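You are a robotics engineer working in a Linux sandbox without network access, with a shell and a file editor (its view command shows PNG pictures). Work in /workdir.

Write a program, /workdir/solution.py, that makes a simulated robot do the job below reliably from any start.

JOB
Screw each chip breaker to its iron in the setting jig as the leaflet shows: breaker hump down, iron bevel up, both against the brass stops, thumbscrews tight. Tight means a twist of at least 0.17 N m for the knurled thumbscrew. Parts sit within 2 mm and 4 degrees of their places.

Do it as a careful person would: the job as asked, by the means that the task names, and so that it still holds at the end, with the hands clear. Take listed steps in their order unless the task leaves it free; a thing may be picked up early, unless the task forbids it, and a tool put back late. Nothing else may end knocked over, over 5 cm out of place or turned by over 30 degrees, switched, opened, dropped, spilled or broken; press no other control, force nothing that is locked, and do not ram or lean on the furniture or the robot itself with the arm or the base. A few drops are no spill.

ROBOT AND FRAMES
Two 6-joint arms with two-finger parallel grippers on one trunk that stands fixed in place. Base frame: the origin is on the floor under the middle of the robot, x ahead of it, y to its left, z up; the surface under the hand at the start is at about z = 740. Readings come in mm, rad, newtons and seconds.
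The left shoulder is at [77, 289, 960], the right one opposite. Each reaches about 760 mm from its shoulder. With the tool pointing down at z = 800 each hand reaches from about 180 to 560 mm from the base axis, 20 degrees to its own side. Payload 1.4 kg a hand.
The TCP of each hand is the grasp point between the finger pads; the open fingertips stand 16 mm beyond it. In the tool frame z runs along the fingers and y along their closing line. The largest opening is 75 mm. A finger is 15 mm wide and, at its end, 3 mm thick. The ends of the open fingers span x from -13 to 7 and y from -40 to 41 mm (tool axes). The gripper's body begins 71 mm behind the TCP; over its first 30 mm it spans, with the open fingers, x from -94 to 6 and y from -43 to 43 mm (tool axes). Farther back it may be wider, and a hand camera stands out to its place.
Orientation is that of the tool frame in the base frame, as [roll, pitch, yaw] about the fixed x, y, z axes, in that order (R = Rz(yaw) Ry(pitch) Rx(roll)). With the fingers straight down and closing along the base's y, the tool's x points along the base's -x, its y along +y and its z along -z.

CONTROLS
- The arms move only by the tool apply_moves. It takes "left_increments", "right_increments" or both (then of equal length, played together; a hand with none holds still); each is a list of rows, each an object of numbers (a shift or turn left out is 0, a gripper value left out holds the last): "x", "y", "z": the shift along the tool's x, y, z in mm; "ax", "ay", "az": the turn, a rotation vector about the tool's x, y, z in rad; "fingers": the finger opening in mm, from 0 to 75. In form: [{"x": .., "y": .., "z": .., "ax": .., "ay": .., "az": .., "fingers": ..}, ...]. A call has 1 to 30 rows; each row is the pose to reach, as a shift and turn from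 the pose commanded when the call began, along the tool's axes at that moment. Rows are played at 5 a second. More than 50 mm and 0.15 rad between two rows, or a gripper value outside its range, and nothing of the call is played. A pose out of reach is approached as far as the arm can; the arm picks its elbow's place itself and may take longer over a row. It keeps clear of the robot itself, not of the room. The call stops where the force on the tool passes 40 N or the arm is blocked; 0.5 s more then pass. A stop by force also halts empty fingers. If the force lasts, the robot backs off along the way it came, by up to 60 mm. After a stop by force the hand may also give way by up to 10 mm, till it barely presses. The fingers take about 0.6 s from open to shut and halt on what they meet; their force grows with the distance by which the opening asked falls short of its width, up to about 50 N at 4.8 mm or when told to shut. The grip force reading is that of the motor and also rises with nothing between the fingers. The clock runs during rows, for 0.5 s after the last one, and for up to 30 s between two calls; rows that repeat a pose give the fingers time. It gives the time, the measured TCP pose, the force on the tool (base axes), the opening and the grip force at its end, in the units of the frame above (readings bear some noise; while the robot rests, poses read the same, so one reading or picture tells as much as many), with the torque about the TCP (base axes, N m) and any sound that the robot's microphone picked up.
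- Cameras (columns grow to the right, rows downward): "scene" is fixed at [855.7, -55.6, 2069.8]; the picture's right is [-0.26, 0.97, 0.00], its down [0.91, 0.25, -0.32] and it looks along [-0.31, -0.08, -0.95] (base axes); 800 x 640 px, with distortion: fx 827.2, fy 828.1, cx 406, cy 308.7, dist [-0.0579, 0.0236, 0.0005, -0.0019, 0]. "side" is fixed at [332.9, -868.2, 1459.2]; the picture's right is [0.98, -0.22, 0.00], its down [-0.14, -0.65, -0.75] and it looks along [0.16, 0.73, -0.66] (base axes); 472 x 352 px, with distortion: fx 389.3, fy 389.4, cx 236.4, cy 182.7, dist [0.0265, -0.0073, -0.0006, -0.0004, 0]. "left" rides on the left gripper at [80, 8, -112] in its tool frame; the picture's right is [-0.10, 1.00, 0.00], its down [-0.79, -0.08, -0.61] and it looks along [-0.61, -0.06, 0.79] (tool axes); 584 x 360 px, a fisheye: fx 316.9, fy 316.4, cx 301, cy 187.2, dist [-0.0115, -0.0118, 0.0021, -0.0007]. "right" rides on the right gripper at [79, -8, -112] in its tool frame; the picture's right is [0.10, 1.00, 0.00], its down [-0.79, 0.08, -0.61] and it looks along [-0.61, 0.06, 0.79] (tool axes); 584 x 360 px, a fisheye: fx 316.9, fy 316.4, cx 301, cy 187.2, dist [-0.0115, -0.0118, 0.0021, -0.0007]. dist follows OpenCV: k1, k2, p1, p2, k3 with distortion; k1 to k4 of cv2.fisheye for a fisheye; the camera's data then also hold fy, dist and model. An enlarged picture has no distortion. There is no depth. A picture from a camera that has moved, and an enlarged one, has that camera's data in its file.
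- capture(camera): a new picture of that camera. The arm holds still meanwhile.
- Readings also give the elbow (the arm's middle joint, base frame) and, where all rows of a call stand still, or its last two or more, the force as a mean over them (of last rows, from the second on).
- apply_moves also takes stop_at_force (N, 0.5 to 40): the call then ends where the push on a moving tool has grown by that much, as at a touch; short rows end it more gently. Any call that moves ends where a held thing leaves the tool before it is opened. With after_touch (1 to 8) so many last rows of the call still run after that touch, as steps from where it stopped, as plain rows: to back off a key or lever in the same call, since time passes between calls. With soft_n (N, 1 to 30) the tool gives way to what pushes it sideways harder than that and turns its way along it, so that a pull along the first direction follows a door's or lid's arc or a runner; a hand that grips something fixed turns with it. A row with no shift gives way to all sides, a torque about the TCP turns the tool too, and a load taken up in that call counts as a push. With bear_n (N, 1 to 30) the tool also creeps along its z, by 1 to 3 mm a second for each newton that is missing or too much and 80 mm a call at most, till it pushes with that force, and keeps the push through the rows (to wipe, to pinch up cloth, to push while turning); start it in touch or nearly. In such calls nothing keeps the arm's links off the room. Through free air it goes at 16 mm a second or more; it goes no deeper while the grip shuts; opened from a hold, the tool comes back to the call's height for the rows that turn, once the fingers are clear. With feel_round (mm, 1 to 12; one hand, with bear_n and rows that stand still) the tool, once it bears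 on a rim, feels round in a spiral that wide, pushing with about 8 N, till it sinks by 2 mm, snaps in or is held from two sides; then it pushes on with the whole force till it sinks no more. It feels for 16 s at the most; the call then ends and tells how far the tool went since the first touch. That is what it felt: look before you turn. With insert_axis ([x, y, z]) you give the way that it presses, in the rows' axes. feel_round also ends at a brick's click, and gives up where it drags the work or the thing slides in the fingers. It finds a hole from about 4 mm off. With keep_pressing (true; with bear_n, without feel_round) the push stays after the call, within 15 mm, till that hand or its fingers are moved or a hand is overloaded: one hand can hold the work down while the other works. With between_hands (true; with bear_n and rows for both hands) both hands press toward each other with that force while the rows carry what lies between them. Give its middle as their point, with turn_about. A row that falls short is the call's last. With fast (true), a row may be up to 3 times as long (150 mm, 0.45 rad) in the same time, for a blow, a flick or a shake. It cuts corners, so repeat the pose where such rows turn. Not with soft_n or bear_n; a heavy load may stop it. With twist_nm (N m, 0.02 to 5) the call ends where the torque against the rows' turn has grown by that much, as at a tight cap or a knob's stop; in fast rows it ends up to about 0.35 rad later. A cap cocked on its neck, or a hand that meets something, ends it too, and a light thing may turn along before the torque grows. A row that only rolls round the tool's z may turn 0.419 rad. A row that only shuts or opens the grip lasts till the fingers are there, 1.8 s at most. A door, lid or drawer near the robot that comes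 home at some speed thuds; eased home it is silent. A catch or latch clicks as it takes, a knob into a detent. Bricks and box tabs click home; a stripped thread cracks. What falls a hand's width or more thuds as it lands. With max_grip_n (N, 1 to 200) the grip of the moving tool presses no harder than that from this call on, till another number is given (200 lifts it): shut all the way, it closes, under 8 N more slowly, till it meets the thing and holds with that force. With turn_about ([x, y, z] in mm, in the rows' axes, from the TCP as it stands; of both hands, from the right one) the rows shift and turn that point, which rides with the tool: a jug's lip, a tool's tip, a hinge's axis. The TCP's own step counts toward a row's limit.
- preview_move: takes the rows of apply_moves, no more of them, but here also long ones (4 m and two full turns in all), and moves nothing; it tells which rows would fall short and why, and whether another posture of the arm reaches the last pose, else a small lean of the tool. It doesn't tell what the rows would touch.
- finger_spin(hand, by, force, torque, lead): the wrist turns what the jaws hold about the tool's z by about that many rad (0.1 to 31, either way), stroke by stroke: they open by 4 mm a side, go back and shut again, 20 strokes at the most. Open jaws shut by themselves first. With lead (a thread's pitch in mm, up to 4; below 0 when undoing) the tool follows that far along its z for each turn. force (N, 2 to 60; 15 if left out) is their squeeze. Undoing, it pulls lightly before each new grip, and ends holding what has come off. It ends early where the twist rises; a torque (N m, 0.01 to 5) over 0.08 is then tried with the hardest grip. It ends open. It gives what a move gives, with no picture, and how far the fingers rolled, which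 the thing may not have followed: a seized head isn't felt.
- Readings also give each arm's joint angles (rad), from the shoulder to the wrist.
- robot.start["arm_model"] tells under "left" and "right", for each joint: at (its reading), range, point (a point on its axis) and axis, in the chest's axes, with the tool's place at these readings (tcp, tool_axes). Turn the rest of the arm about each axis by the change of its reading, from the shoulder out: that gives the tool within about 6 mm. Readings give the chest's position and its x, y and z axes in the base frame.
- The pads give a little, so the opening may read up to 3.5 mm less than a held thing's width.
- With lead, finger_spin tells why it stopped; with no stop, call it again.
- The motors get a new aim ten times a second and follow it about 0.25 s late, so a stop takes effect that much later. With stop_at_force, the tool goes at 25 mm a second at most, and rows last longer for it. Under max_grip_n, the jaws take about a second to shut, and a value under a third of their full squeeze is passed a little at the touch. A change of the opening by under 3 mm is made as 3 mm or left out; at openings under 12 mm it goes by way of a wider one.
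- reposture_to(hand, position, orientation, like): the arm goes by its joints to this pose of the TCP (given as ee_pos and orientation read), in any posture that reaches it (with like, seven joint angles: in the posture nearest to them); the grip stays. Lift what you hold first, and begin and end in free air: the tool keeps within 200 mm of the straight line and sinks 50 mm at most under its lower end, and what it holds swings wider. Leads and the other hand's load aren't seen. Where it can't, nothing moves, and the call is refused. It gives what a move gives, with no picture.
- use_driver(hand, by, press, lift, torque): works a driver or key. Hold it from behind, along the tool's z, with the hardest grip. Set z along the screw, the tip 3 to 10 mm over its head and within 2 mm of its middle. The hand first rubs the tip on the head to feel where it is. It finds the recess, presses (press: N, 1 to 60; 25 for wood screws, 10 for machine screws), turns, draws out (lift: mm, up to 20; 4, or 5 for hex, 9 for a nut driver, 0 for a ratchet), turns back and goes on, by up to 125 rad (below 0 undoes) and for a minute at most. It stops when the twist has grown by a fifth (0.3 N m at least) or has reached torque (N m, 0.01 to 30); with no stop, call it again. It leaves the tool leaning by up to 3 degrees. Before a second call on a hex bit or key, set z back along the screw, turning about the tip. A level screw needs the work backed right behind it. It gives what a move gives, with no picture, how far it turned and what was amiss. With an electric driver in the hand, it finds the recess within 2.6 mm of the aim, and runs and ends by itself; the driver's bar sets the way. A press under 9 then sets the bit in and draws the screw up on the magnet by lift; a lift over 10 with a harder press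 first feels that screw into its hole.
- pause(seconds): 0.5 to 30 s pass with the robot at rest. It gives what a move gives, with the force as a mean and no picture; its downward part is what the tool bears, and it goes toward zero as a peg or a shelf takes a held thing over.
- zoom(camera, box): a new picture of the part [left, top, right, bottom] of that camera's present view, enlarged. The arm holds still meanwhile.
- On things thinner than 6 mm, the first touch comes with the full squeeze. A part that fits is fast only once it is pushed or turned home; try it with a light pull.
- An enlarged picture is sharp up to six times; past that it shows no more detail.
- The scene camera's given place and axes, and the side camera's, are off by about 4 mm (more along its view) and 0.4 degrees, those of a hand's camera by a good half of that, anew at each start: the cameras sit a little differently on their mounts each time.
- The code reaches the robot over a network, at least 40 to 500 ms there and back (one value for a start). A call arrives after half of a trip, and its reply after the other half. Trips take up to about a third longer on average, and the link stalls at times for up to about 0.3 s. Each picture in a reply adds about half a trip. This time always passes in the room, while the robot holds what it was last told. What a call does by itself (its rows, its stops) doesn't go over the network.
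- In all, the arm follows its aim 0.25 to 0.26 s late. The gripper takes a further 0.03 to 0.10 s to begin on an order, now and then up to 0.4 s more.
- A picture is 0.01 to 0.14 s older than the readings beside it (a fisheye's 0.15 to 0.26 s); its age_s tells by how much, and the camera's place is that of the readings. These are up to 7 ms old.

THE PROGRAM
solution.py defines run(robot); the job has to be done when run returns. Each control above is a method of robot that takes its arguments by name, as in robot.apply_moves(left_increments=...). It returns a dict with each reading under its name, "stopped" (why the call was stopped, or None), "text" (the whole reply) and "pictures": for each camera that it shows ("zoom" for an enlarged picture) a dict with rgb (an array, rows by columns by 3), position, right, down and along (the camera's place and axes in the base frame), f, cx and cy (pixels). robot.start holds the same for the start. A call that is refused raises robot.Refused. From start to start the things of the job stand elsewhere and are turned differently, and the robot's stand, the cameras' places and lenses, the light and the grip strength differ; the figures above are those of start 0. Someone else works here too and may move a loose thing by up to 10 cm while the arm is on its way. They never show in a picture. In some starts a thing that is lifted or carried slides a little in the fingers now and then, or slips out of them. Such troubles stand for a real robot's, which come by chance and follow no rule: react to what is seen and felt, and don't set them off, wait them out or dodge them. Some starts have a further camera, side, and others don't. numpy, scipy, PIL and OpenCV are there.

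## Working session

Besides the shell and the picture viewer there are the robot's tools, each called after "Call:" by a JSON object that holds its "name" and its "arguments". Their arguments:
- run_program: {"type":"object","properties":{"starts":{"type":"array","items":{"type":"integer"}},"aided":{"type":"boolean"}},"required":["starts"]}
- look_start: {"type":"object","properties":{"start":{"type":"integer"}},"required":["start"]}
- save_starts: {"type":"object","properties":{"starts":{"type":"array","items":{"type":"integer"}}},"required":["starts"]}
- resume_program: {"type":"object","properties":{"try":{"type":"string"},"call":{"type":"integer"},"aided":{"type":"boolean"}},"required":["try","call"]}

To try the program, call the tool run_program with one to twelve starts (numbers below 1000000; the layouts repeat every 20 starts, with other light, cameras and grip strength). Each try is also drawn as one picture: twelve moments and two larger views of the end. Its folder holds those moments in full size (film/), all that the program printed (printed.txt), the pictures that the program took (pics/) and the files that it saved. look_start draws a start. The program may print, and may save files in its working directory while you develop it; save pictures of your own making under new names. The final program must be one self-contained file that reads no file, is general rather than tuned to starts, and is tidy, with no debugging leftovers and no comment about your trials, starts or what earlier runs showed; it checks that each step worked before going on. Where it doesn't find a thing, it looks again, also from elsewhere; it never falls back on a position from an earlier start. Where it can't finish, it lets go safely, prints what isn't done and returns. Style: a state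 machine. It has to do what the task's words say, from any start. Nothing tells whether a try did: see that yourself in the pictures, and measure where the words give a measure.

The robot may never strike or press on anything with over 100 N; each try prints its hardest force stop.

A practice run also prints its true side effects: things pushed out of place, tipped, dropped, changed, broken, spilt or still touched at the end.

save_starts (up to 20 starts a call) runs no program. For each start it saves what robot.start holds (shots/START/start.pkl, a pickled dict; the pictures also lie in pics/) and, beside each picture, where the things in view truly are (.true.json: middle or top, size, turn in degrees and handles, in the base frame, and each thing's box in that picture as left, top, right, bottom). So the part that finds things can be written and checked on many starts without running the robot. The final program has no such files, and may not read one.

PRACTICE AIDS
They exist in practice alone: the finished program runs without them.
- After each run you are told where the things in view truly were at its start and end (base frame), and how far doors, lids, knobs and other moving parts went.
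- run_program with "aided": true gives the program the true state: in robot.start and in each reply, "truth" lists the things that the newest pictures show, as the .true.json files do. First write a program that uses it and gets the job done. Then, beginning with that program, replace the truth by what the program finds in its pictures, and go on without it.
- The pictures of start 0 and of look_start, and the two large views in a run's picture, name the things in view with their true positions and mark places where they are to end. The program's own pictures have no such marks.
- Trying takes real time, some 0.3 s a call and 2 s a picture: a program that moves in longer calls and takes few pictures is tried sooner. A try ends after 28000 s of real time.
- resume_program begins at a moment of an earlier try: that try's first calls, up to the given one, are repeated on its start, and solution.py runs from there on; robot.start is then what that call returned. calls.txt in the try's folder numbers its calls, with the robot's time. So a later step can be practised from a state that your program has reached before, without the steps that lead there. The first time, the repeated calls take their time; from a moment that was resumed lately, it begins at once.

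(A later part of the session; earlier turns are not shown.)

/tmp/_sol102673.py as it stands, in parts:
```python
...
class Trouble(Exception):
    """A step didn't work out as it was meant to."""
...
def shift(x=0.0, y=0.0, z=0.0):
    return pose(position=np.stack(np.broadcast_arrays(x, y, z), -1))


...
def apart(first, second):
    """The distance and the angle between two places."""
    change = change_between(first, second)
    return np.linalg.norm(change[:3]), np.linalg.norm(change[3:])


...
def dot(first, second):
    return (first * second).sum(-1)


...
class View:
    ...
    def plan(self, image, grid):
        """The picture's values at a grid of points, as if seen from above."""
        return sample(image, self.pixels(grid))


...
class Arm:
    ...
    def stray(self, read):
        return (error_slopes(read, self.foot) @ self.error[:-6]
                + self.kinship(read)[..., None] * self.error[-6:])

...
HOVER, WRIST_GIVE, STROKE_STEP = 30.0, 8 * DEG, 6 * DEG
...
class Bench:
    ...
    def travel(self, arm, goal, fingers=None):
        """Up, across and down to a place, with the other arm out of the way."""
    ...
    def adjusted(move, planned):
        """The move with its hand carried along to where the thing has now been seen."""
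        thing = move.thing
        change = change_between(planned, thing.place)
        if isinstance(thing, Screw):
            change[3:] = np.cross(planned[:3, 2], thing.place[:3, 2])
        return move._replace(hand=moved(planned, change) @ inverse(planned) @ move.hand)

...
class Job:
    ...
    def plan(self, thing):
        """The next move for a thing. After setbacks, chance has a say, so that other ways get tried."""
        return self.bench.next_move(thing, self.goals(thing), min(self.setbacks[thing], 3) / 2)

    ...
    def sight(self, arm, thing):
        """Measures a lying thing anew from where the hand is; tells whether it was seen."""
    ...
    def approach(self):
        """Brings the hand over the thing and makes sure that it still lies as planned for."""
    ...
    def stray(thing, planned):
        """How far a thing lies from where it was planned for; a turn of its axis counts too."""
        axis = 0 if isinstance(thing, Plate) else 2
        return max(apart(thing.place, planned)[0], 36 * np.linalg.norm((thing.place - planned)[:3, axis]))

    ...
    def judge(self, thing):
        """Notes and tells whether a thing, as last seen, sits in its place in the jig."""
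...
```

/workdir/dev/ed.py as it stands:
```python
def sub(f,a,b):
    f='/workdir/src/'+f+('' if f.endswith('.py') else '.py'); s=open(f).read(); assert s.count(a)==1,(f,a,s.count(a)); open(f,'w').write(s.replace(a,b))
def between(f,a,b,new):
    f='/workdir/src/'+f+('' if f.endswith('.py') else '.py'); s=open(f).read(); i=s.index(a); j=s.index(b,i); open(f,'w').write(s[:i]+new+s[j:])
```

```bash
cd /workdir/dev; cat > e1.py <<'EOF'
from ed import *
between('f_job','    def approach(self):','    @staticmethod\n    def stray','''    def approach(self):
        """Brings the hand over the thing, and plans anew while that doesn't lie as planned for."""
        bench, thing = self.bench, self.move.thing
        for allowed in (2.5, 2.5, 6, 12):
            move, planned = self.move, thing.place
            bench.travel(move.arm, shift(z=HOVER) @ move.hand, move.opening)
            if not self.sight(move.arm, thing):
                raise Trouble(f"the {thing.name} is no longer where it was")
            if self.judge(thing):
                return self.choose
            strayed = self.stray(thing, planned) > allowed
            self.move = self.plan(thing) if strayed else bench.adjusted(move, planned)
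            if np.isinf(self.move.cost):
                return self.choose
            if ((self.move.arm, self.move.how, self.move.opening) == (move.arm, move.how, move.opening)
                    and np.dot(apart(self.move.hand, move.hand), (1, 60)) < 20 or not strayed):
                return {"grasp": self.grasp, "drag": self.drag, "pinch": self.pinch}[move.how]
        raise Trouble(f"the {thing.name} is seen elsewhere at each look")

''')
EOF
python3 e1.py; ./build dev; python3 mock.py 4 0.01 2>&1 | tail -3; ./sm m_start4 | tail -5; cat lg; cat sm | head -30
```

```text
troubles 1 moves 16 seated 6 tight 3 t 1418
m_start4 30:wBr 59:DnBl 73:nBr 102:DmBl 117:mBr 147:mIr 173:mIr 199:DwIr 209:wIr 235:DnIr 246:nIr 273:nIr <283 the held thing left the tool> [283 carry the right arm didn't get there: the held thing left the tool] 285:search 292:nIr 320:Sr 346:T 481:Sr 507:T 665:Sr 691:T END troubles 1 moves 16 tight 3 real 33 cpu 33 t=1418 learnfail 0
#!/bin/bash
# lg RUN FROM TO [pattern-to-drop]
awk -v a=$2 -v b=$3 '{n=substr($1,2)+0; if(n>=a&&n<=b)print}' /workdir/runs/$1*/log.txt | grep -v "${4:-learn . ok\|CHOOSE$}" | cut -c1-${W:-165}
#!/usr/bin/env python3
import sys,glob,re
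for pre in sys.argv[1:]:
  for d in sorted(glob.glob('/workdir/runs/'+pre+'*')):
    try: L=open(d+'/log.txt').read().split('\n')
    except Exception: print(d,'no log'); continue
    o=[]; fails=0; k=0
    for l in L:
        m=re.match(r'\[(\d+) (\d+)\] (.*)',l)
        if not m: continue
        n,t,x=m.groups(); w=x.split()
        if w[0] in('GRASP','DRAG','PINCH'):
            nm=w[1][0]+w[2] if w[1]!='screw' else 'S'; o.append(f"{n}:{w[0][0] if w[0]!='GRASP' else ''}{nm}{w[3 if nm!='S' else 2]}")
        elif w[0]=='REACH_SCREW': o.append(f'{n}:T')
        elif w[0]=='SEARCH': o.append(f'{n}:search')
        elif w[0]=='TROUBLE':
            k+=1
            if k<7: o.append(f"[{n} {' '.join(w[1:])[:75]}]")
        elif w[0]=='STOPPED' and 'torque' not in x: o.append(f'<{n} {x[8:40]}>')
        elif w[0] in('END','CRASH'): o.append(f'{x} t={t}')
        elif 'FAIL' in x: fails+=1
    print(d.split('/')[-1],' '.join(o if len(o)<45 else o[:40]+['...']+o[-2:]),'learnfail',fails)
```

Call:
{"name": "run_program", "arguments": {"starts": [202,209,212,213,214,215,216,217,218,219,220,222], "aided": true}}

```text
start 202: the program ran to its end; ended at 1949 s after 1151 calls; force stops 0; side effects: none; picture: runs/053_start202/film.png
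truly, at the start (base frame, mm): narrow chip breaker middle [460.0, 160.0, 756.0], turned -90.0 degrees; narrow plane iron middle [550.0, -350.0, 757.0], turned -90.0 degrees; medium chip breaker middle [550.0, 160.0, 756.0], turned -90.0 degrees; medium plane iron middle [370.0, -350.0, 757.0], turned -90.0 degrees; wide chip breaker middle [370.0, 160.0, 756.0], turned -90.0 degrees; wide plane iron middle [460.0, -350.0, 757.0], turned -90.0 degrees; knurled thumbscrew middle [337.0, -16.0, 748.0], turned -133.0 degrees; knurled thumbscrew middle [326.0, -213.0, 749.0], turned -148.0 degrees; knurled thumbscrew middle [283.0, -197.0, 749.0], turned 3.0 degrees; plane knob middle [460.0, 370.0, 774.0], turned -90.0 degrees; knurled handle bolt middle [560.0, 365.0, 812.0], turned -90.0 degrees; plane frog middle [345.0, 432.0, 752.0], turned -90.0 degrees; plane handle middle [460.0, 456.0, 805.0], turned -90.0 degrees
truly, at the end (base frame, mm): narrow chip breaker middle [516.0, 0.0, 764.0], turned 180.0 degrees; narrow plane iron middle [496.0, 0.0, 768.0], turned 179.0 degrees; medium chip breaker middle [516.0, -80.0, 764.0], turned 179.0 degrees; medium plane iron middle [490.0, -80.0, 768.0], turned -180.0 degrees; wide chip breaker middle [516.0, -168.0, 764.0], turned 179.0 degrees; wide plane iron middle [486.0, -168.0, 768.0], turned 180.0 degrees; knurled thumbscrew middle [500.0, 0.0, 771.0], turned -51.0 degrees; knurled thumbscrew middle [500.0, -80.0, 771.0], turned 59.0 degrees; knurled thumbscrew middle [500.0, -168.0, 771.0], turned -8.0 degrees; plane frog middle [345.0, 432.0, 752.0], turned -90.0 degrees; steel knob ring middle [335.0, 560.0, 744.0], turned -90.0 degrees; plane handle middle [460.0, 456.0, 805.0], turned -90.0 degrees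; plane knob middle [460.0, 370.0, 774.0], turned -90.0 degrees; knurled handle bolt middle [560.0, 365.0, 812.0], turned -90.0 degrees; grey plane body middle [460.0, 690.0, 776.0], turned -90.0 degrees; end rail middle [530.0, -695.0, 749.0], turned 1.0 degrees
troubles 6 moves 20 seated 6 tight 3 t 1949

start 209: the program ran to its end; ended at 2008 s after 1012 calls; force stops 0; side effects: none; picture: runs/053_start209/film.png
truly, at the start (base frame, mm): narrow chip breaker middle [410.0, 160.0, 756.0], turned -90.0 degrees; narrow plane iron middle [500.0, -350.0, 757.0], turned -90.0 degrees; medium chip breaker middle [500.0, 160.0, 756.0], turned -90.0 degrees; medium plane iron middle [320.0, -350.0, 757.0], turned -90.0 degrees; wide chip breaker middle [320.0, 160.0, 756.0], turned -90.0 degrees; wide plane iron middle [410.0, -350.0, 757.0], turned -90.0 degrees; knurled thumbscrew middle [245.0, 91.0, 749.0], turned 84.0 degrees; knurled thumbscrew middle [290.0, -76.0, 751.0], turned -85.0 degrees; knurled thumbscrew middle [275.0, -226.0, 749.0], turned 16.0 degrees; plane knob middle [410.0, 370.0, 774.0], turned -90.0 degrees; knurled handle bolt middle [510.0, 365.0, 812.0], turned -90.0 degrees; plane frog middle [295.0, 432.0, 752.0], turned -90.0 degrees; plane handle middle [410.0, 456.0, 805.0], turned -90.0 degrees; chip breaker leaflet middle [680.0, -44.0, 873.0], turned -91.0 degrees
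truly, at the end (base frame, mm): narrow chip breaker middle [465.0, 0.0, 764.0], turned 180.0 degrees; narrow plane iron middle [446.0, 0.0, 768.0], turned 180.0 degrees; medium chip breaker middle [466.0, -80.0, 764.0], turned 179.0 degrees; medium plane iron middle [440.0, -80.0, 768.0], turned -180.0 degrees; wide chip breaker middle [466.0, -168.0, 764.0], turned 180.0 degrees; wide plane iron middle [436.0, -168.0, 768.0], turned 180.0 degrees; knurled thumbscrew middle [449.0, 0.0, 771.0], turned -102.0 degrees; knurled thumbscrew middle [450.0, -168.0, 771.0], turned 134.0 degrees; knurled thumbscrew middle [450.0, -80.0, 771.0], turned 149.0 degrees; plane frog middle [295.0, 432.0, 752.0], turned -90.0 degrees; plane handle middle [410.0, 456.0, 805.0], turned -90.0 degrees; steel knob ring middle [285.0, 560.0, 744.0], turned -90.0 degrees; plane knob middle [410.0, 370.0, 774.0], turned -90.0 degrees; knurled handle bolt middle [510.0, 365.0, 812.0], turned -90.0 degrees; grey plane body middle [410.0, 690.0, 776.0], turned -90.0 degrees; end rail middle [480.0, -695.0, 749.0], turned 1.0 degrees
troubles 2 moves 16 seated 6 tight 3 t 2007

start 212: the program ran to its end; ended at 1628 s after 981 calls; force stops 0; side effects: none; picture: runs/053_start212/film.png
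truly, at the start (base frame, mm): narrow chip breaker middle [510.0, 160.0, 756.0], turned -90.0 degrees; narrow plane iron middle [588.0, -350.0, 757.0], turned -92.0 degrees; medium chip breaker middle [600.0, 160.0, 756.0], turned -90.0 degrees; medium plane iron middle [417.0, -335.0, 757.0], turned -89.0 degrees; wide chip breaker middle [420.0, 160.0, 756.0], turned -90.0 degrees; wide plane iron middle [510.0, -350.0, 757.0], turned -90.0 degrees; knurled thumbscrew middle [330.0, 92.0, 749.0], turned -58.0 degrees; knurled thumbscrew middle [331.0, -73.0, 748.0], turned -14.0 degrees; knurled thumbscrew middle [355.0, -137.0, 756.0], turned -90.0 degrees; plane knob middle [510.0, 370.0, 774.0], turned -90.0 degrees; plane frog middle [395.0, 432.0, 752.0], turned -90.0 degrees; knurled handle bolt middle [610.0, 365.0, 812.0], turned -90.0 degrees; plane handle middle [510.0, 456.0, 805.0], turned -90.0 degrees
truly, at the end (base frame, mm): narrow chip breaker middle [566.0, 0.0, 764.0], turned 179.0 degrees; narrow plane iron middle [546.0, 0.0, 768.0], turned 180.0 degrees; medium chip breaker middle [566.0, -80.0, 764.0], turned 180.0 degrees; medium plane iron middle [540.0, -80.0, 768.0], turned -180.0 degrees; wide chip breaker middle [566.0, -168.0, 764.0], turned 180.0 degrees; wide plane iron middle [536.0, -168.0, 768.0], turned 180.0 degrees; knurled thumbscrew middle [550.0, -168.0, 771.0], turned 95.0 degrees; knurled thumbscrew middle [550.0, 0.0, 771.0], turned -74.0 degrees; knurled thumbscrew middle [550.0, -80.0, 771.0], turned 6.0 degrees; plane frog middle [395.0, 432.0, 752.0], turned -90.0 degrees; steel knob ring middle [385.0, 560.0, 744.0], turned -90.0 degrees; plane handle middle [510.0, 456.0, 805.0], turned -90.0 degrees; plane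 knob middle [510.0, 370.0, 774.0], turned -90.0 degrees; knurled handle bolt middle [610.0, 365.0, 812.0], turned -90.0 degrees; grey plane body middle [510.0, 690.0, 776.0], turned -90.0 degrees
troubles 1 moves 14 seated 6 tight 3 t 1628

start 213: the program ran to its end; ended at 1679 s after 928 calls; force stops 0; side effects: none; picture: runs/053_start213/film.png
truly, at the start (base frame, mm): narrow chip breaker middle [460.0, 210.0, 756.0], turned -90.0 degrees; narrow plane iron middle [539.0, -302.0, 757.0], turned -90.0 degrees; medium chip breaker middle [550.0, 210.0, 756.0], turned -90.0 degrees; medium plane iron middle [380.0, -302.0, 757.0], turned -87.0 degrees; wide chip breaker middle [370.0, 210.0, 756.0], turned -90.0 degrees; wide plane iron middle [460.0, -300.0, 757.0], turned -90.0 degrees; knurled thumbscrew middle [299.0, 96.0, 749.0], turned 108.0 degrees; knurled thumbscrew middle [276.0, -60.0, 749.0], turned 127.0 degrees; knurled thumbscrew middle [328.0, -147.0, 749.0], turned 165.0 degrees; plane knob middle [460.0, 420.0, 774.0], turned -90.0 degrees; knurled handle bolt middle [560.0, 415.0, 812.0], turned -90.0 degrees; plane frog middle [345.0, 482.0, 752.0], turned -90.0 degrees; plane handle middle [460.0, 506.0, 805.0], turned -90.0 degrees; steel knob ring middle [335.0, 610.0, 744.0], turned -90.0 degrees
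truly, at the end (base frame, mm): narrow chip breaker middle [516.0, 50.0, 764.0], turned 180.0 degrees; narrow plane iron middle [496.0, 50.0, 768.0], turned 180.0 degrees; medium chip breaker middle [516.0, -30.0, 764.0], turned 180.0 degrees; medium plane iron middle [490.0, -30.0, 768.0], turned 180.0 degrees; wide chip breaker middle [516.0, -118.0, 764.0], turned 179.0 degrees; wide plane iron middle [486.0, -118.0, 768.0], turned 180.0 degrees; knurled thumbscrew middle [500.0, 50.0, 771.0], turned -45.0 degrees; knurled thumbscrew middle [500.0, -30.0, 771.0], turned -15.0 degrees; knurled thumbscrew middle [500.0, -118.0, 771.0], turned -88.0 degrees; plane frog middle [345.0, 482.0, 752.0], turned -90.0 degrees; plane handle middle [460.0, 506.0, 805.0], turned -90.0 degrees; steel knob ring middle [335.0, 610.0, 744.0], turned -90.0 degrees; plane knob middle [460.0, 420.0, 774.0], turned -90.0 degrees; knurled handle bolt middle [560.0, 415.0, 812.0], turned -90.0 degrees; end rail middle [530.0, -645.0, 749.0], turned 1.0 degrees; grey plane body middle [460.0, 740.0, 776.0], turned -90.0 degrees
troubles 1 moves 13 seated 6 tight 3 t 1678

start 214: the program ran to its end; ended at 1712 s after 1010 calls; force stops 0; side effects: none; picture: runs/053_start214/film.png
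truly, at the start (base frame, mm): narrow chip breaker middle [410.0, 210.0, 756.0], turned -90.0 degrees; narrow plane iron middle [480.0, -301.0, 757.0], turned -89.0 degrees; medium chip breaker middle [500.0, 210.0, 756.0], turned -90.0 degrees; medium plane iron middle [320.0, -300.0, 757.0], turned -90.0 degrees; wide chip breaker middle [320.0, 210.0, 756.0], turned -90.0 degrees; wide plane iron middle [400.0, -298.0, 757.0], turned -92.0 degrees; knurled thumbscrew middle [284.0, 78.0, 749.0], turned 70.0 degrees; knurled thumbscrew middle [282.0, 1.0, 749.0], turned -136.0 degrees; knurled thumbscrew middle [265.0, -137.0, 749.0], turned -89.0 degrees; plane knob middle [410.0, 420.0, 774.0], turned -90.0 degrees; knurled handle bolt middle [510.0, 415.0, 812.0], turned -90.0 degrees; plane frog middle [295.0, 482.0, 752.0], turned -90.0 degrees; plane handle middle [410.0, 506.0, 805.0], turned -90.0 degrees; steel knob ring middle [285.0, 610.0, 744.0], turned -90.0 degrees
truly, at the end (base frame, mm): narrow chip breaker middle [466.0, 50.0, 764.0], turned 180.0 degrees; narrow plane iron middle [446.0, 50.0, 768.0], turned 180.0 degrees; medium chip breaker middle [466.0, -30.0, 764.0], turned 179.0 degrees; medium plane iron middle [440.0, -30.0, 768.0], turned 179.0 degrees; wide chip breaker middle [466.0, -118.0, 764.0], turned 180.0 degrees; wide plane iron middle [435.0, -118.0, 768.0], turned 180.0 degrees; knurled thumbscrew middle [450.0, -30.0, 771.0], turned -56.0 degrees; knurled thumbscrew middle [450.0, 50.0, 771.0], turned 70.0 degrees; knurled thumbscrew middle [450.0, -118.0, 771.0], turned 68.0 degrees; plane frog middle [295.0, 482.0, 752.0], turned -90.0 degrees; plane handle middle [410.0, 506.0, 805.0], turned -90.0 degrees;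 plane knob middle [410.0, 420.0, 774.0], turned -90.0 degrees; steel knob ring middle [285.0, 610.0, 744.0], turned -90.0 degrees; knurled handle bolt middle [510.0, 415.0, 812.0], turned -90.0 degrees; end rail middle [480.0, -645.0, 749.0], turned 1.0 degrees; grey plane body middle [410.0, 740.0, 776.0], turned -90.0 degrees
troubles 7 moves 19 seated 6 tight 3 t 1712

start 215: the program ran to its end; ended at 1653 s after 855 calls; force stops 1, the hardest at 40 N; side effects: none; picture: runs/053_start215/film.png
truly, at the start (base frame, mm): narrow chip breaker middle [460.0, 110.0, 756.0], turned -90.0 degrees; narrow plane iron middle [550.0, -400.0, 757.0], turned -90.0 degrees; medium chip breaker middle [550.0, 110.0, 756.0], turned -90.0 degrees; medium plane iron middle [376.0, -389.0, 757.0], turned -92.0 degrees; wide chip breaker middle [370.0, 110.0, 756.0], turned -90.0 degrees; wide plane iron middle [471.0, -398.0, 757.0], turned -89.0 degrees; knurled thumbscrew middle [333.0, -56.0, 749.0], turned 88.0 degrees; knurled thumbscrew middle [331.0, 12.0, 749.0], turned -147.0 degrees; knurled thumbscrew middle [309.0, -242.0, 749.0], turned 145.0 degrees; plane knob middle [460.0, 320.0, 774.0], turned -90.0 degrees; plane frog middle [345.0, 382.0, 752.0], turned -90.0 degrees; knurled handle bolt middle [560.0, 315.0, 812.0], turned -90.0 degrees; plane handle middle [460.0, 406.0, 805.0], turned -90.0 degrees
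truly, at the end (base frame, mm): narrow chip breaker middle [516.0, -50.0, 764.0], turned 180.0 degrees; narrow plane iron middle [495.0, -50.0, 768.0], turned 180.0 degrees; medium chip breaker middle [516.0, -130.0, 764.0], turned 180.0 degrees; medium plane iron middle [490.0, -130.0, 768.0], turned 180.0 degrees; wide chip breaker middle [516.0, -218.0, 764.0], turned 180.0 degrees; wide plane iron middle [486.0, -218.0, 768.0], turned 180.0 degrees; knurled thumbscrew middle [500.0, -50.0, 771.0], turned 155.0 degrees; knurled thumbscrew middle [500.0, -218.0, 771.0], turned 3.0 degrees; knurled thumbscrew middle [500.0, -130.0, 771.0], turned -91.0 degrees; plane frog middle [345.0, 382.0, 752.0], turned -90.0 degrees; steel knob ring middle [335.0, 510.0, 744.0], turned -90.0 degrees; plane handle middle [460.0, 406.0, 805.0], turned -90.0 degrees; plane knob middle [460.0, 320.0, 774.0], turned -90.0 degrees; grey plane body middle [460.0, 640.0, 776.0], turned -90.0 degrees; knurled handle bolt middle [560.0, 315.0, 812.0], turned -90.0 degrees
troubles 0 moves 11 seated 6 tight 3 t 1652

start 216: the program ran to its end; ended at 1427 s after 872 calls; force stops 0; side effects: none; picture: runs/053_start216/film.png
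truly, at the start (base frame, mm): narrow chip breaker middle [460.0, 210.0, 756.0], turned -90.0 degrees; narrow plane iron middle [550.0, -300.0, 757.0], turned -90.0 degrees; medium chip breaker middle [550.0, 210.0, 756.0], turned -90.0 degrees; medium plane iron middle [370.0, -300.0, 757.0], turned -90.0 degrees; wide chip breaker middle [370.0, 210.0, 756.0], turned -90.0 degrees; wide plane iron middle [460.0, -300.0, 757.0], turned -90.0 degrees; knurled thumbscrew middle [269.0, 85.0, 749.0], turned -19.0 degrees; knurled thumbscrew middle [305.0, -35.0, 756.0], turned -90.0 degrees; knurled thumbscrew middle [335.0, -95.0, 749.0], turned -109.0 degrees; plane knob middle [460.0, 420.0, 774.0], turned -90.0 degrees; knurled handle bolt middle [560.0, 415.0, 812.0], turned -90.0 degrees; plane frog middle [345.0, 482.0, 752.0], turned -90.0 degrees; plane handle middle [460.0, 506.0, 805.0], turned -90.0 degrees
truly, at the end (base frame, mm): narrow chip breaker middle [516.0, 50.0, 764.0], turned 180.0 degrees; narrow plane iron middle [496.0, 50.0, 768.0], turned 180.0 degrees; medium chip breaker middle [516.0, -30.0, 764.0], turned 179.0 degrees; medium plane iron middle [490.0, -30.0, 768.0], turned 179.0 degrees; wide chip breaker middle [516.0, -118.0, 764.0], turned 180.0 degrees; wide plane iron middle [486.0, -118.0, 768.0], turned 179.0 degrees; knurled thumbscrew middle [500.0, -118.0, 771.0], turned 159.0 degrees; knurled thumbscrew middle [500.0, 50.0, 771.0], turned 154.0 degrees; knurled thumbscrew middle [500.0, -30.0, 771.0], turned -28.0 degrees; plane frog middle [345.0, 482.0, 752.0], turned -90.0 degrees; plane handle middle [460.0, 506.0, 805.0], turned -90.0 degrees; steel knob ring middle [335.0, 610.0, 744.0], turned -90.0 degrees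; plane knob middle [460.0, 420.0, 774.0], turned -90.0 degrees; knurled handle bolt middle [560.0, 415.0, 812.0], turned -90.0 degrees; end rail middle [530.0, -645.0, 749.0], turned 1.0 degrees; grey plane body middle [460.0, 740.0, 776.0], turned -90.0 degrees
troubles 1 moves 12 seated 6 tight 3 t 1426

start 217: the program ran to its end; ended at 2372 s after 1171 calls; force stops 0; side effects: none; picture: runs/053_start217/film.png
truly, at the start (base frame, mm): narrow chip breaker middle [560.0, 210.0, 756.0], turned -90.0 degrees; narrow plane iron middle [650.0, -300.0, 757.0], turned -90.0 degrees; medium chip breaker middle [650.0, 210.0, 756.0], turned -90.0 degrees; medium plane iron middle [470.0, -300.0, 757.0], turned -90.0 degrees; wide chip breaker middle [470.0, 210.0, 756.0], turned -90.0 degrees; wide plane iron middle [560.0, -300.0, 757.0], turned -90.0 degrees; knurled thumbscrew middle [379.0, 25.0, 748.0], turned 107.0 degrees; knurled thumbscrew middle [405.0, -35.0, 756.0], turned -90.0 degrees; knurled thumbscrew middle [380.0, -145.0, 749.0], turned 75.0 degrees; plane knob middle [560.0, 420.0, 774.0], turned -90.0 degrees; plane frog middle [445.0, 482.0, 752.0], turned -90.0 degrees; knurled handle bolt middle [660.0, 415.0, 812.0], turned -90.0 degrees; plane handle middle [560.0, 506.0, 805.0], turned -90.0 degrees
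truly, at the end (base frame, mm): narrow chip breaker middle [616.0, 50.0, 764.0], turned 180.0 degrees; narrow plane iron middle [596.0, 50.0, 768.0], turned 180.0 degrees; medium chip breaker middle [616.0, -30.0, 764.0], turned 180.0 degrees; medium plane iron middle [590.0, -30.0, 768.0], turned -180.0 degrees; wide chip breaker middle [616.0, -118.0, 764.0], turned 180.0 degrees; wide plane iron middle [586.0, -118.0, 768.0], turned 180.0 degrees; knurled thumbscrew middle [600.0, -118.0, 771.0], turned 150.0 degrees; knurled thumbscrew middle [600.0, -30.0, 771.0], turned 31.0 degrees; knurled thumbscrew middle [600.0, 50.0, 771.0], turned -106.0 degrees; plane frog middle [445.0, 482.0, 752.0], turned -90.0 degrees; steel knob ring middle [435.0, 610.0, 744.0], turned -90.0 degrees; plane handle middle [560.0, 506.0, 805.0], turned -90.0 degrees; plane knob middle [560.0, 420.0, 774.0], turned -90.0 degrees; knurled handle bolt middle [660.0, 415.0, 812.0], turned -90.0 degrees
troubles 2 moves 19 seated 6 tight 3 t 2370

start 218: the program ran to its end; ended at 1969 s after 1082 calls; force stops 0; side effects: none; picture: runs/053_start218/film.png
truly, at the start (base frame, mm): narrow chip breaker middle [510.0, 110.0, 756.0], turned -90.0 degrees; narrow plane iron middle [599.0, -399.0, 757.0], turned -92.0 degrees; medium chip breaker middle [600.0, 110.0, 756.0], turned -90.0 degrees; medium plane iron middle [416.0, -400.0, 757.0], turned -90.0 degrees; wide chip breaker middle [420.0, 110.0, 756.0], turned -90.0 degrees; wide plane iron middle [510.0, -400.0, 757.0], turned -90.0 degrees; knurled thumbscrew middle [332.0, 20.0, 749.0], turned -169.0 degrees; knurled thumbscrew middle [379.0, -69.0, 749.0], turned -168.0 degrees; knurled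 thumbscrew middle [350.0, -279.0, 749.0], turned 132.0 degrees; plane frog middle [395.0, 382.0, 752.0], turned -90.0 degrees; steel knob ring middle [385.0, 510.0, 744.0], turned -90.0 degrees; plane handle middle [510.0, 406.0, 805.0], turned -90.0 degrees; plane knob middle [510.0, 320.0, 774.0], turned -90.0 degrees; knurled handle bolt middle [610.0, 315.0, 812.0], turned -90.0 degrees; grey plane body middle [510.0, 640.0, 776.0], turned -90.0 degrees
truly, at the end (base frame, mm): narrow chip breaker middle [566.0, -50.0, 764.0], turned 180.0 degrees; narrow plane iron middle [546.0, -50.0, 768.0], turned 180.0 degrees; medium chip breaker middle [566.0, -130.0, 764.0], turned 180.0 degrees; medium plane iron middle [540.0, -130.0, 768.0], turned 180.0 degrees; wide chip breaker middle [566.0, -218.0, 764.0], turned 179.0 degrees; wide plane iron middle [536.0, -218.0, 768.0], turned 180.0 degrees; knurled thumbscrew middle [550.0, -218.0, 771.0], turned 38.0 degrees; knurled thumbscrew middle [550.0, -50.0, 771.0], turned -62.0 degrees; knurled thumbscrew middle [550.0, -130.0, 771.0], turned -10.0 degrees; plane frog middle [395.0, 382.0, 752.0], turned -90.0 degrees; steel knob ring middle [385.0, 510.0, 744.0], turned -90.0 degrees; plane handle middle [510.0, 406.0, 805.0], turned -90.0 degrees; plane knob middle [510.0, 320.0, 774.0], turned -90.0 degrees; grey plane body middle [510.0, 640.0, 776.0], turned -90.0 degrees; knurled handle bolt middle [610.0, 315.0, 812.0], turned -90.0 degrees
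troubles 4 moves 19 seated 6 tight 3 t 1968

start 219: the program ran to its end; ended at 1928 s after 979 calls; force stops 0; side effects: none; picture: runs/053_start219/film.png
truly, at the start (base frame, mm): narrow chip breaker middle [460.0, 160.0, 756.0], turned -90.0 degrees; narrow plane iron middle [550.0, -350.0, 757.0], turned -90.0 degrees; medium chip breaker middle [550.0, 160.0, 756.0], turned -90.0 degrees; medium plane iron middle [370.0, -350.0, 757.0], turned -90.0 degrees; wide chip breaker middle [370.0, 160.0, 756.0], turned -90.0 degrees; wide plane iron middle [462.0, -350.0, 757.0], turned -93.0 degrees; knurled thumbscrew middle [298.0, 53.0, 749.0], turned 53.0 degrees; knurled thumbscrew middle [344.0, -76.0, 748.0], turned 75.0 degrees; knurled thumbscrew middle [310.0, -215.0, 749.0], turned -66.0 degrees; plane knob middle [460.0, 370.0, 774.0], turned -90.0 degrees; knurled handle bolt middle [560.0, 365.0, 812.0], turned -90.0 degrees; plane frog middle [345.0, 432.0, 752.0], turned -90.0 degrees; plane handle middle [460.0, 456.0, 805.0], turned -90.0 degrees; steel knob ring middle [335.0, 560.0, 744.0], turned -90.0 degrees
truly, at the end (base frame, mm): narrow chip breaker middle [516.0, 0.0, 764.0], turned 180.0 degrees; narrow plane iron middle [496.0, 0.0, 768.0], turned 179.0 degrees; medium chip breaker middle [516.0, -80.0, 764.0], turned 179.0 degrees; medium plane iron middle [490.0, -80.0, 768.0], turned 180.0 degrees; wide chip breaker middle [516.0, -168.0, 764.0], turned 180.0 degrees; wide plane iron middle [486.0, -168.0, 768.0], turned 180.0 degrees; knurled thumbscrew middle [500.0, 0.0, 771.0], turned 86.0 degrees; knurled thumbscrew middle [500.0, -168.0, 771.0], turned 153.0 degrees; knurled thumbscrew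 middle [500.0, -80.0, 771.0], turned 37.0 degrees; plane frog middle [345.0, 432.0, 752.0], turned -90.0 degrees; steel knob ring middle [335.0, 560.0, 744.0], turned -90.0 degrees; plane handle middle [460.0, 456.0, 805.0], turned -90.0 degrees; plane knob middle [460.0, 370.0, 774.0], turned -90.0 degrees; knurled handle bolt middle [560.0, 365.0, 812.0], turned -90.0 degrees; grey plane body middle [460.0, 690.0, 776.0], turned -90.0 degrees; end rail middle [530.0, -695.0, 749.0], turned 1.0 degrees
troubles 2 moves 15 seated 6 tight 3 t 1926

start 220: the program ran to its end; ended at 1902 s after 923 calls; force stops 1, the hardest at 40 N; side effects: none; picture: runs/053_start220/film.png
truly, at the start (base frame, mm): narrow chip breaker middle [510.0, 110.0, 756.0], turned -90.0 degrees; narrow plane iron middle [600.0, -400.0, 757.0], turned -90.0 degrees; medium chip breaker middle [600.0, 110.0, 756.0], turned -90.0 degrees; medium plane iron middle [423.0, -404.0, 757.0], turned -93.0 degrees; wide chip breaker middle [420.0, 110.0, 756.0], turned -90.0 degrees; wide plane iron middle [510.0, -400.0, 757.0], turned -90.0 degrees; knurled thumbscrew middle [319.0, -194.0, 749.0], turned 173.0 degrees; knurled thumbscrew middle [384.0, -123.0, 749.0], turned -34.0 degrees; knurled thumbscrew middle [399.0, -283.0, 749.0], turned -156.0 degrees; plane knob middle [510.0, 320.0, 774.0], turned -90.0 degrees; plane frog middle [395.0, 382.0, 752.0], turned -90.0 degrees; knurled handle bolt middle [610.0, 315.0, 812.0], turned -90.0 degrees; plane handle middle [510.0, 406.0, 805.0], turned -90.0 degrees
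truly, at the end (base frame, mm): narrow chip breaker middle [566.0, -50.0, 764.0], turned 180.0 degrees; narrow plane iron middle [546.0, -50.0, 768.0], turned 180.0 degrees; medium chip breaker middle [566.0, -130.0, 764.0], turned 179.0 degrees; medium plane iron middle [540.0, -130.0, 768.0], turned 179.0 degrees; wide chip breaker middle [566.0, -218.0, 764.0], turned 179.0 degrees; wide plane iron middle [536.0, -218.0, 768.0], turned 179.0 degrees; knurled thumbscrew middle [550.0, -130.0, 771.0], turned -116.0 degrees; knurled thumbscrew middle [550.0, -218.0, 771.0], turned 44.0 degrees; knurled thumbscrew middle [550.0, -50.0, 771.0], turned 73.0 degrees; plane frog middle [395.0, 382.0, 752.0], turned -90.0 degrees; steel knob ring middle [385.0, 510.0, 744.0], turned -90.0 degrees; plane handle middle [510.0, 406.0, 805.0], turned -90.0 degrees; plane knob middle [510.0, 320.0, 774.0], turned -90.0 degrees; grey plane body middle [510.0, 640.0, 776.0], turned -90.0 degrees; knurled handle bolt middle [610.0, 315.0, 812.0], turned -90.0 degrees
troubles 1 moves 14 seated 6 tight 3 t 1900

start 222: the program ran to its end; ended at 1569 s after 855 calls; force stops 0; side effects: none; picture: runs/053_start222/film.png
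truly, at the start (base frame, mm): narrow chip breaker middle [460.0, 160.0, 756.0], turned -90.0 degrees; narrow plane iron middle [550.0, -350.0, 757.0], turned -90.0 degrees; medium chip breaker middle [550.0, 160.0, 756.0], turned -90.0 degrees; medium plane iron middle [370.0, -350.0, 757.0], turned -90.0 degrees; wide chip breaker middle [370.0, 160.0, 756.0], turned -90.0 degrees; wide plane iron middle [460.0, -350.0, 757.0], turned -90.0 degrees; knurled thumbscrew middle [337.0, -16.0, 748.0], turned -133.0 degrees; knurled thumbscrew middle [326.0, -213.0, 749.0], turned -148.0 degrees; knurled thumbscrew middle [283.0, -197.0, 749.0], turned 3.0 degrees; plane knob middle [460.0, 370.0, 774.0], turned -90.0 degrees; knurled handle bolt middle [560.0, 365.0, 812.0], turned -90.0 degrees; plane frog middle [345.0, 432.0, 752.0], turned -90.0 degrees; plane handle middle [460.0, 456.0, 805.0], turned -90.0 degrees
truly, at the end (base frame, mm): narrow chip breaker middle [516.0, 0.0, 764.0], turned 180.0 degrees; narrow plane iron middle [496.0, 0.0, 768.0], turned 180.0 degrees; medium chip breaker middle [516.0, -80.0, 764.0], turned 180.0 degrees; medium plane iron middle [490.0, -80.0, 768.0], turned -180.0 degrees; wide chip breaker middle [516.0, -168.0, 764.0], turned 179.0 degrees; wide plane iron middle [486.0, -168.0, 768.0], turned 179.0 degrees; knurled thumbscrew middle [500.0, 0.0, 771.0], turned 104.0 degrees; knurled thumbscrew middle [500.0, -168.0, 771.0], turned 11.0 degrees; knurled thumbscrew middle [500.0, -80.0, 771.0], turned 164.0 degrees; plane frog middle [345.0, 432.0, 752.0], turned -90.0 degrees; steel knob ring middle [335.0, 560.0, 744.0], turned -90.0 degrees; plane handle middle [460.0, 456.0, 805.0], turned -90.0 degrees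; plane knob middle [460.0, 370.0, 774.0], turned -90.0 degrees; knurled handle bolt middle [560.0, 365.0, 812.0], turned -90.0 degrees; grey plane body middle [460.0, 690.0, 776.0], turned -90.0 degrees; end rail middle [530.0, -695.0, 749.0], turned 1.0 degrees
troubles 0 moves 11 seated 6 tight 3 t 1568
```

```bash
cd /workdir/dev; ./sm 053 | cut -c1-900; python3 t33.py 2>&1 | head -3; head -20 t33.py
```

```text
053_start202 26:search 33:wBr <47 stopped in row 7 (right hand): t> [47 carry the right arm didn't get there: stopped in row 7 (right hand): the he] 49:search 56:nBl 92:mBl 126:mBr 158:wBr 194:mIr 233:wIr 265:mIr [275 grasp the medium iron isn't in the fingers: they are 19.4 mm apart] 277:search 289:mIr 321:mIr 354:nIr 385:nIr 422:Sr <439 stopped in row 9 (right hand): t> [439 carry the right arm didn't get there: stopped in row 9 (right hand): the he] 441:search 450:Sr 485:T 643:Sr 677:T [856 approach the thumbscrew is seen elsewhere at each look] 870:Sr [891 carry the thumbscrew sits too badly in the fingers] 894:search 902:Sr 945:Sr <955 stopped in row 7 (right hand): t> [955 grasp the right arm didn't get there: stopped in row 7 (right hand): the he] 957:search 974:Sr 1007:T END troubles 6 moves 20 tight 3 real 1842 cpu 128 t=1949 learnfail 0
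053_start209 30:wBr 66:nBr 100:DmBl 117:mBr 152:mIr 190:wIr 224:mIr [234 grasp the medium iron isn't in the fingers: they are 0.0 mm apart] 236:search 242:mIr [252 grasp the medium iron isn't in the fingers: they are 19.5 mm apart] 254:search 264:mIr 294:mIr 329:nIr 363:nIr 402:Sl 439:T 597:Sr 632:T 782:Sl 825:Sr 862:T END troubles 2 moves 16 tight 3 real 1804 cpu 112 t=2007 learnfail 0
053_start212 30:wBr 65:DnBl 82:nBr 120:DmBl 136:mBr 170:mIr 205:wIr 240:nIr 272:nIr 308:Sr [316 grasp a finger has come down on something beside the thumbscrew] 322:Sr 365:Sr 402:T 572:Sl 608:T 798:Sr 833:T END troubles 1 moves 14 tight 3 real 1539 cpu 62 t=1628 learnfail 0
053_start213 30:wBr 63:nBl 99:mBl 135:mIr 170:mIr 204:mIr 238:wIr 274:nIr 308:nIr 344:Sl <359 stopped in row 3 (left hand): th> [359 carry the left arm didn't get there: stopped in row 3 (left hand): the held] 361:search 369:Sl 406:T 551:Sr 584:T 735:Sr 772:T END troubles 1 moves 13 tight 3 real 1521 cpu 82 t=1678 learnfail 0
053_start214 30:wBr 67:nBl 103:mBl <114 stopped in row 6 (left hand): th> [114 grasp the left arm didn't get there: stopped in row 6 (left hand): the held] 117:search 124:mBl 160:mIr 198:wIr 243:mIr [246 grasp the medium iron has moved] 253:mIl [256 grasp the medium iron has moved] 263:mIr [266 grasp the medium iron has moved] 274:mIl [280 grasp the medium iron has moved] 287:mIr 315:mIr 348:mIr 383:nIr <392 stopped in row 6 (right hand): t> [392 carry the right arm didn't get there: stopped in row 6 (right hand): the he] 394:search 401:nIr 443:search 452:Sl 489:T 638:Sl 672:T 831:Sr 868:T END troubles 7 moves 19 tight 3 real 1713 cpu 146 t=1712 learnfail 0
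053_start215 30:wBr 65:nBr 102:DmBl 117:mBr 155:mIr 192:wIr 229:nIr 263:nIr 301:Sr 336:T 483:Sr 520:T <653 stopped in row 1 (right hand): t> 670:Sr 707:T END troubles 0 moves 11 tight 3 real 1369 cpu 54 t=1652 learnfail 0
053_start216 30:wBr 66:nBl 103:mBl 143:mIr 175:mIr 210:wIr 245:nIr 281:nIr 319:Sr 355:T 498:Sl [508 grasp the thumbscrew isn't in the fingers: they are 32.5 mm apart] 510:search 518:Sr 552:T 696:Sl 733:T END troubles 1 moves 12 tight 3 real 1279 cpu 56 t=1426 learnfail 0
053_start217 32:nBl 68:wBl 106:wBr 144:DmBl 158:mBl <170 stopped in row 6 (left hand): th> [170 carry the left arm didn't get there: stopped in row 6 (left hand): the held] 172:search 178:DmBl 196:mBr 235:mIr 266:mIr 300:wIr <315 stopped in row 9 (right hand): t> [315 carry the right arm didn't get there: stopped in row 9 (right hand): the he] 317:search 324:wIr 358:DnIr 371:DnIr 384:nIr 416:nIr 463:Sr 507:Sl 544:T 739:Sr 776:T 959:Sr 994:T END troubles 2 moves 19 tight 3 real 2118 cpu 101 t=2370 learnfail 0
053_start218 28:wBr 63:nBr 98:DmBl 119:mBr 157:mIr 189:mIr 226:wIr 260:DnIr 273:nIr 310:nIr [313 grasp the narrow iron has moved] 315:search 321:nIr 355:nIr [358 grasp the narrow iron has moved] 368:nIr [371 grasp the narrow iron has moved] 373:search 382:nIr [385 grasp the narrow iron has moved] 387:search 393:nIr 427:nIr 463:search 474:Sr 510:T 668:Sr 705:T 856:Sl 903:T END troubles 4 moves 19 tight 3 real 1824 cpu 99 t=1968 learnfail 0
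053_start219 30:wBr 66:nBl 99:DmBl 117:mBr 154:mIr 192:wIr 228:mIr [238 grasp the medium iron isn't in the fingers: they are 19.2 mm apart] 240:search 252:mIr 281:nIr 313:nIr [353 approach the thumbscrew is no longer where it was] 355:search 364:Sr 401:T 550:Sr 585:T 734:Sl 776:Sl 808:T END troubles 2 moves 15 tight 3 real 1700 cpu 97 t=1926 learnfail 0
053_start220 30:wBr 66:nBr 101:DmBl 119:mBr 155:wIr 189:mIr 221:mIr 264:nIr <265 stopped in row 4 (right hand): t> [265 grasp the right arm didn't get there: stopped in row 4 (right hand): the fo] 276:DnIr 289:nIr 321:nIr 360:Sr 395:T 540:Sr 574:T 720:Sr 763:T END troubles 1 moves 14 tight 3 real 1669 cpu 101 t=1900 learnfail 0
053_start222 26:search 33:wBr 69:nBl 103:DmBl 121:mBr 161:mIr 197:wIr 231:nIr 259:nIr 296:Sr 332:T 478:Sr 515:T 665:Sl 702:T END troubles 0 moves 11 tight 3 real 1330 cpu 60 t=1568 learnfail 0
Traceback (most recent call last):
  File "/workdir/dev/t33.py", line 2, in <module>
    for d in sorted(glob.glob('/workdir/runs/'+sys.argv[1]+'*')):
import re,glob,sys,numpy as np
for d in sorted(glob.glob('/workdir/runs/'+sys.argv[1]+'*')):
    rows=[];cur=None
    for l in open(d+'/log.txt'):
        m=re.search(r'stroke ([\d.]+) .*lean(-?\d+).* T \[(.*?)\] F \[(.*?)\] true\((\S+) (\S+) (\S+) y(\S+)',l)
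        if not m: continue
        t=float(m[1]); T=np.array(m[3].split(),float); y=float(m[8])
        if t==0: cur=[]; rows.append(cur)
        cur.append((t,T[2],y,int(m[2])))
    for c in rows:
        tz=np.array([x[1] for x in c]); ys=np.array([x[2] for x in c]); dy=(-np.diff(ys)+20)%360-20
        k=[i for i,x in enumerate(c) if x[0]>2.45]
        cum=np.r_[0,np.cumsum(dy)]
        print(d[-3:],'l%d'%c[0][3],'base %.2f sd %.2f max %.2f'%(np.median(tz[:8]),tz[:8].std(),tz[:8].max()),'|',' '.join('%.2f(%d)'%(tz[i],dy[i-1]) for i in k),'| sum %.2f'%((cum[-1]+113)/360))
```

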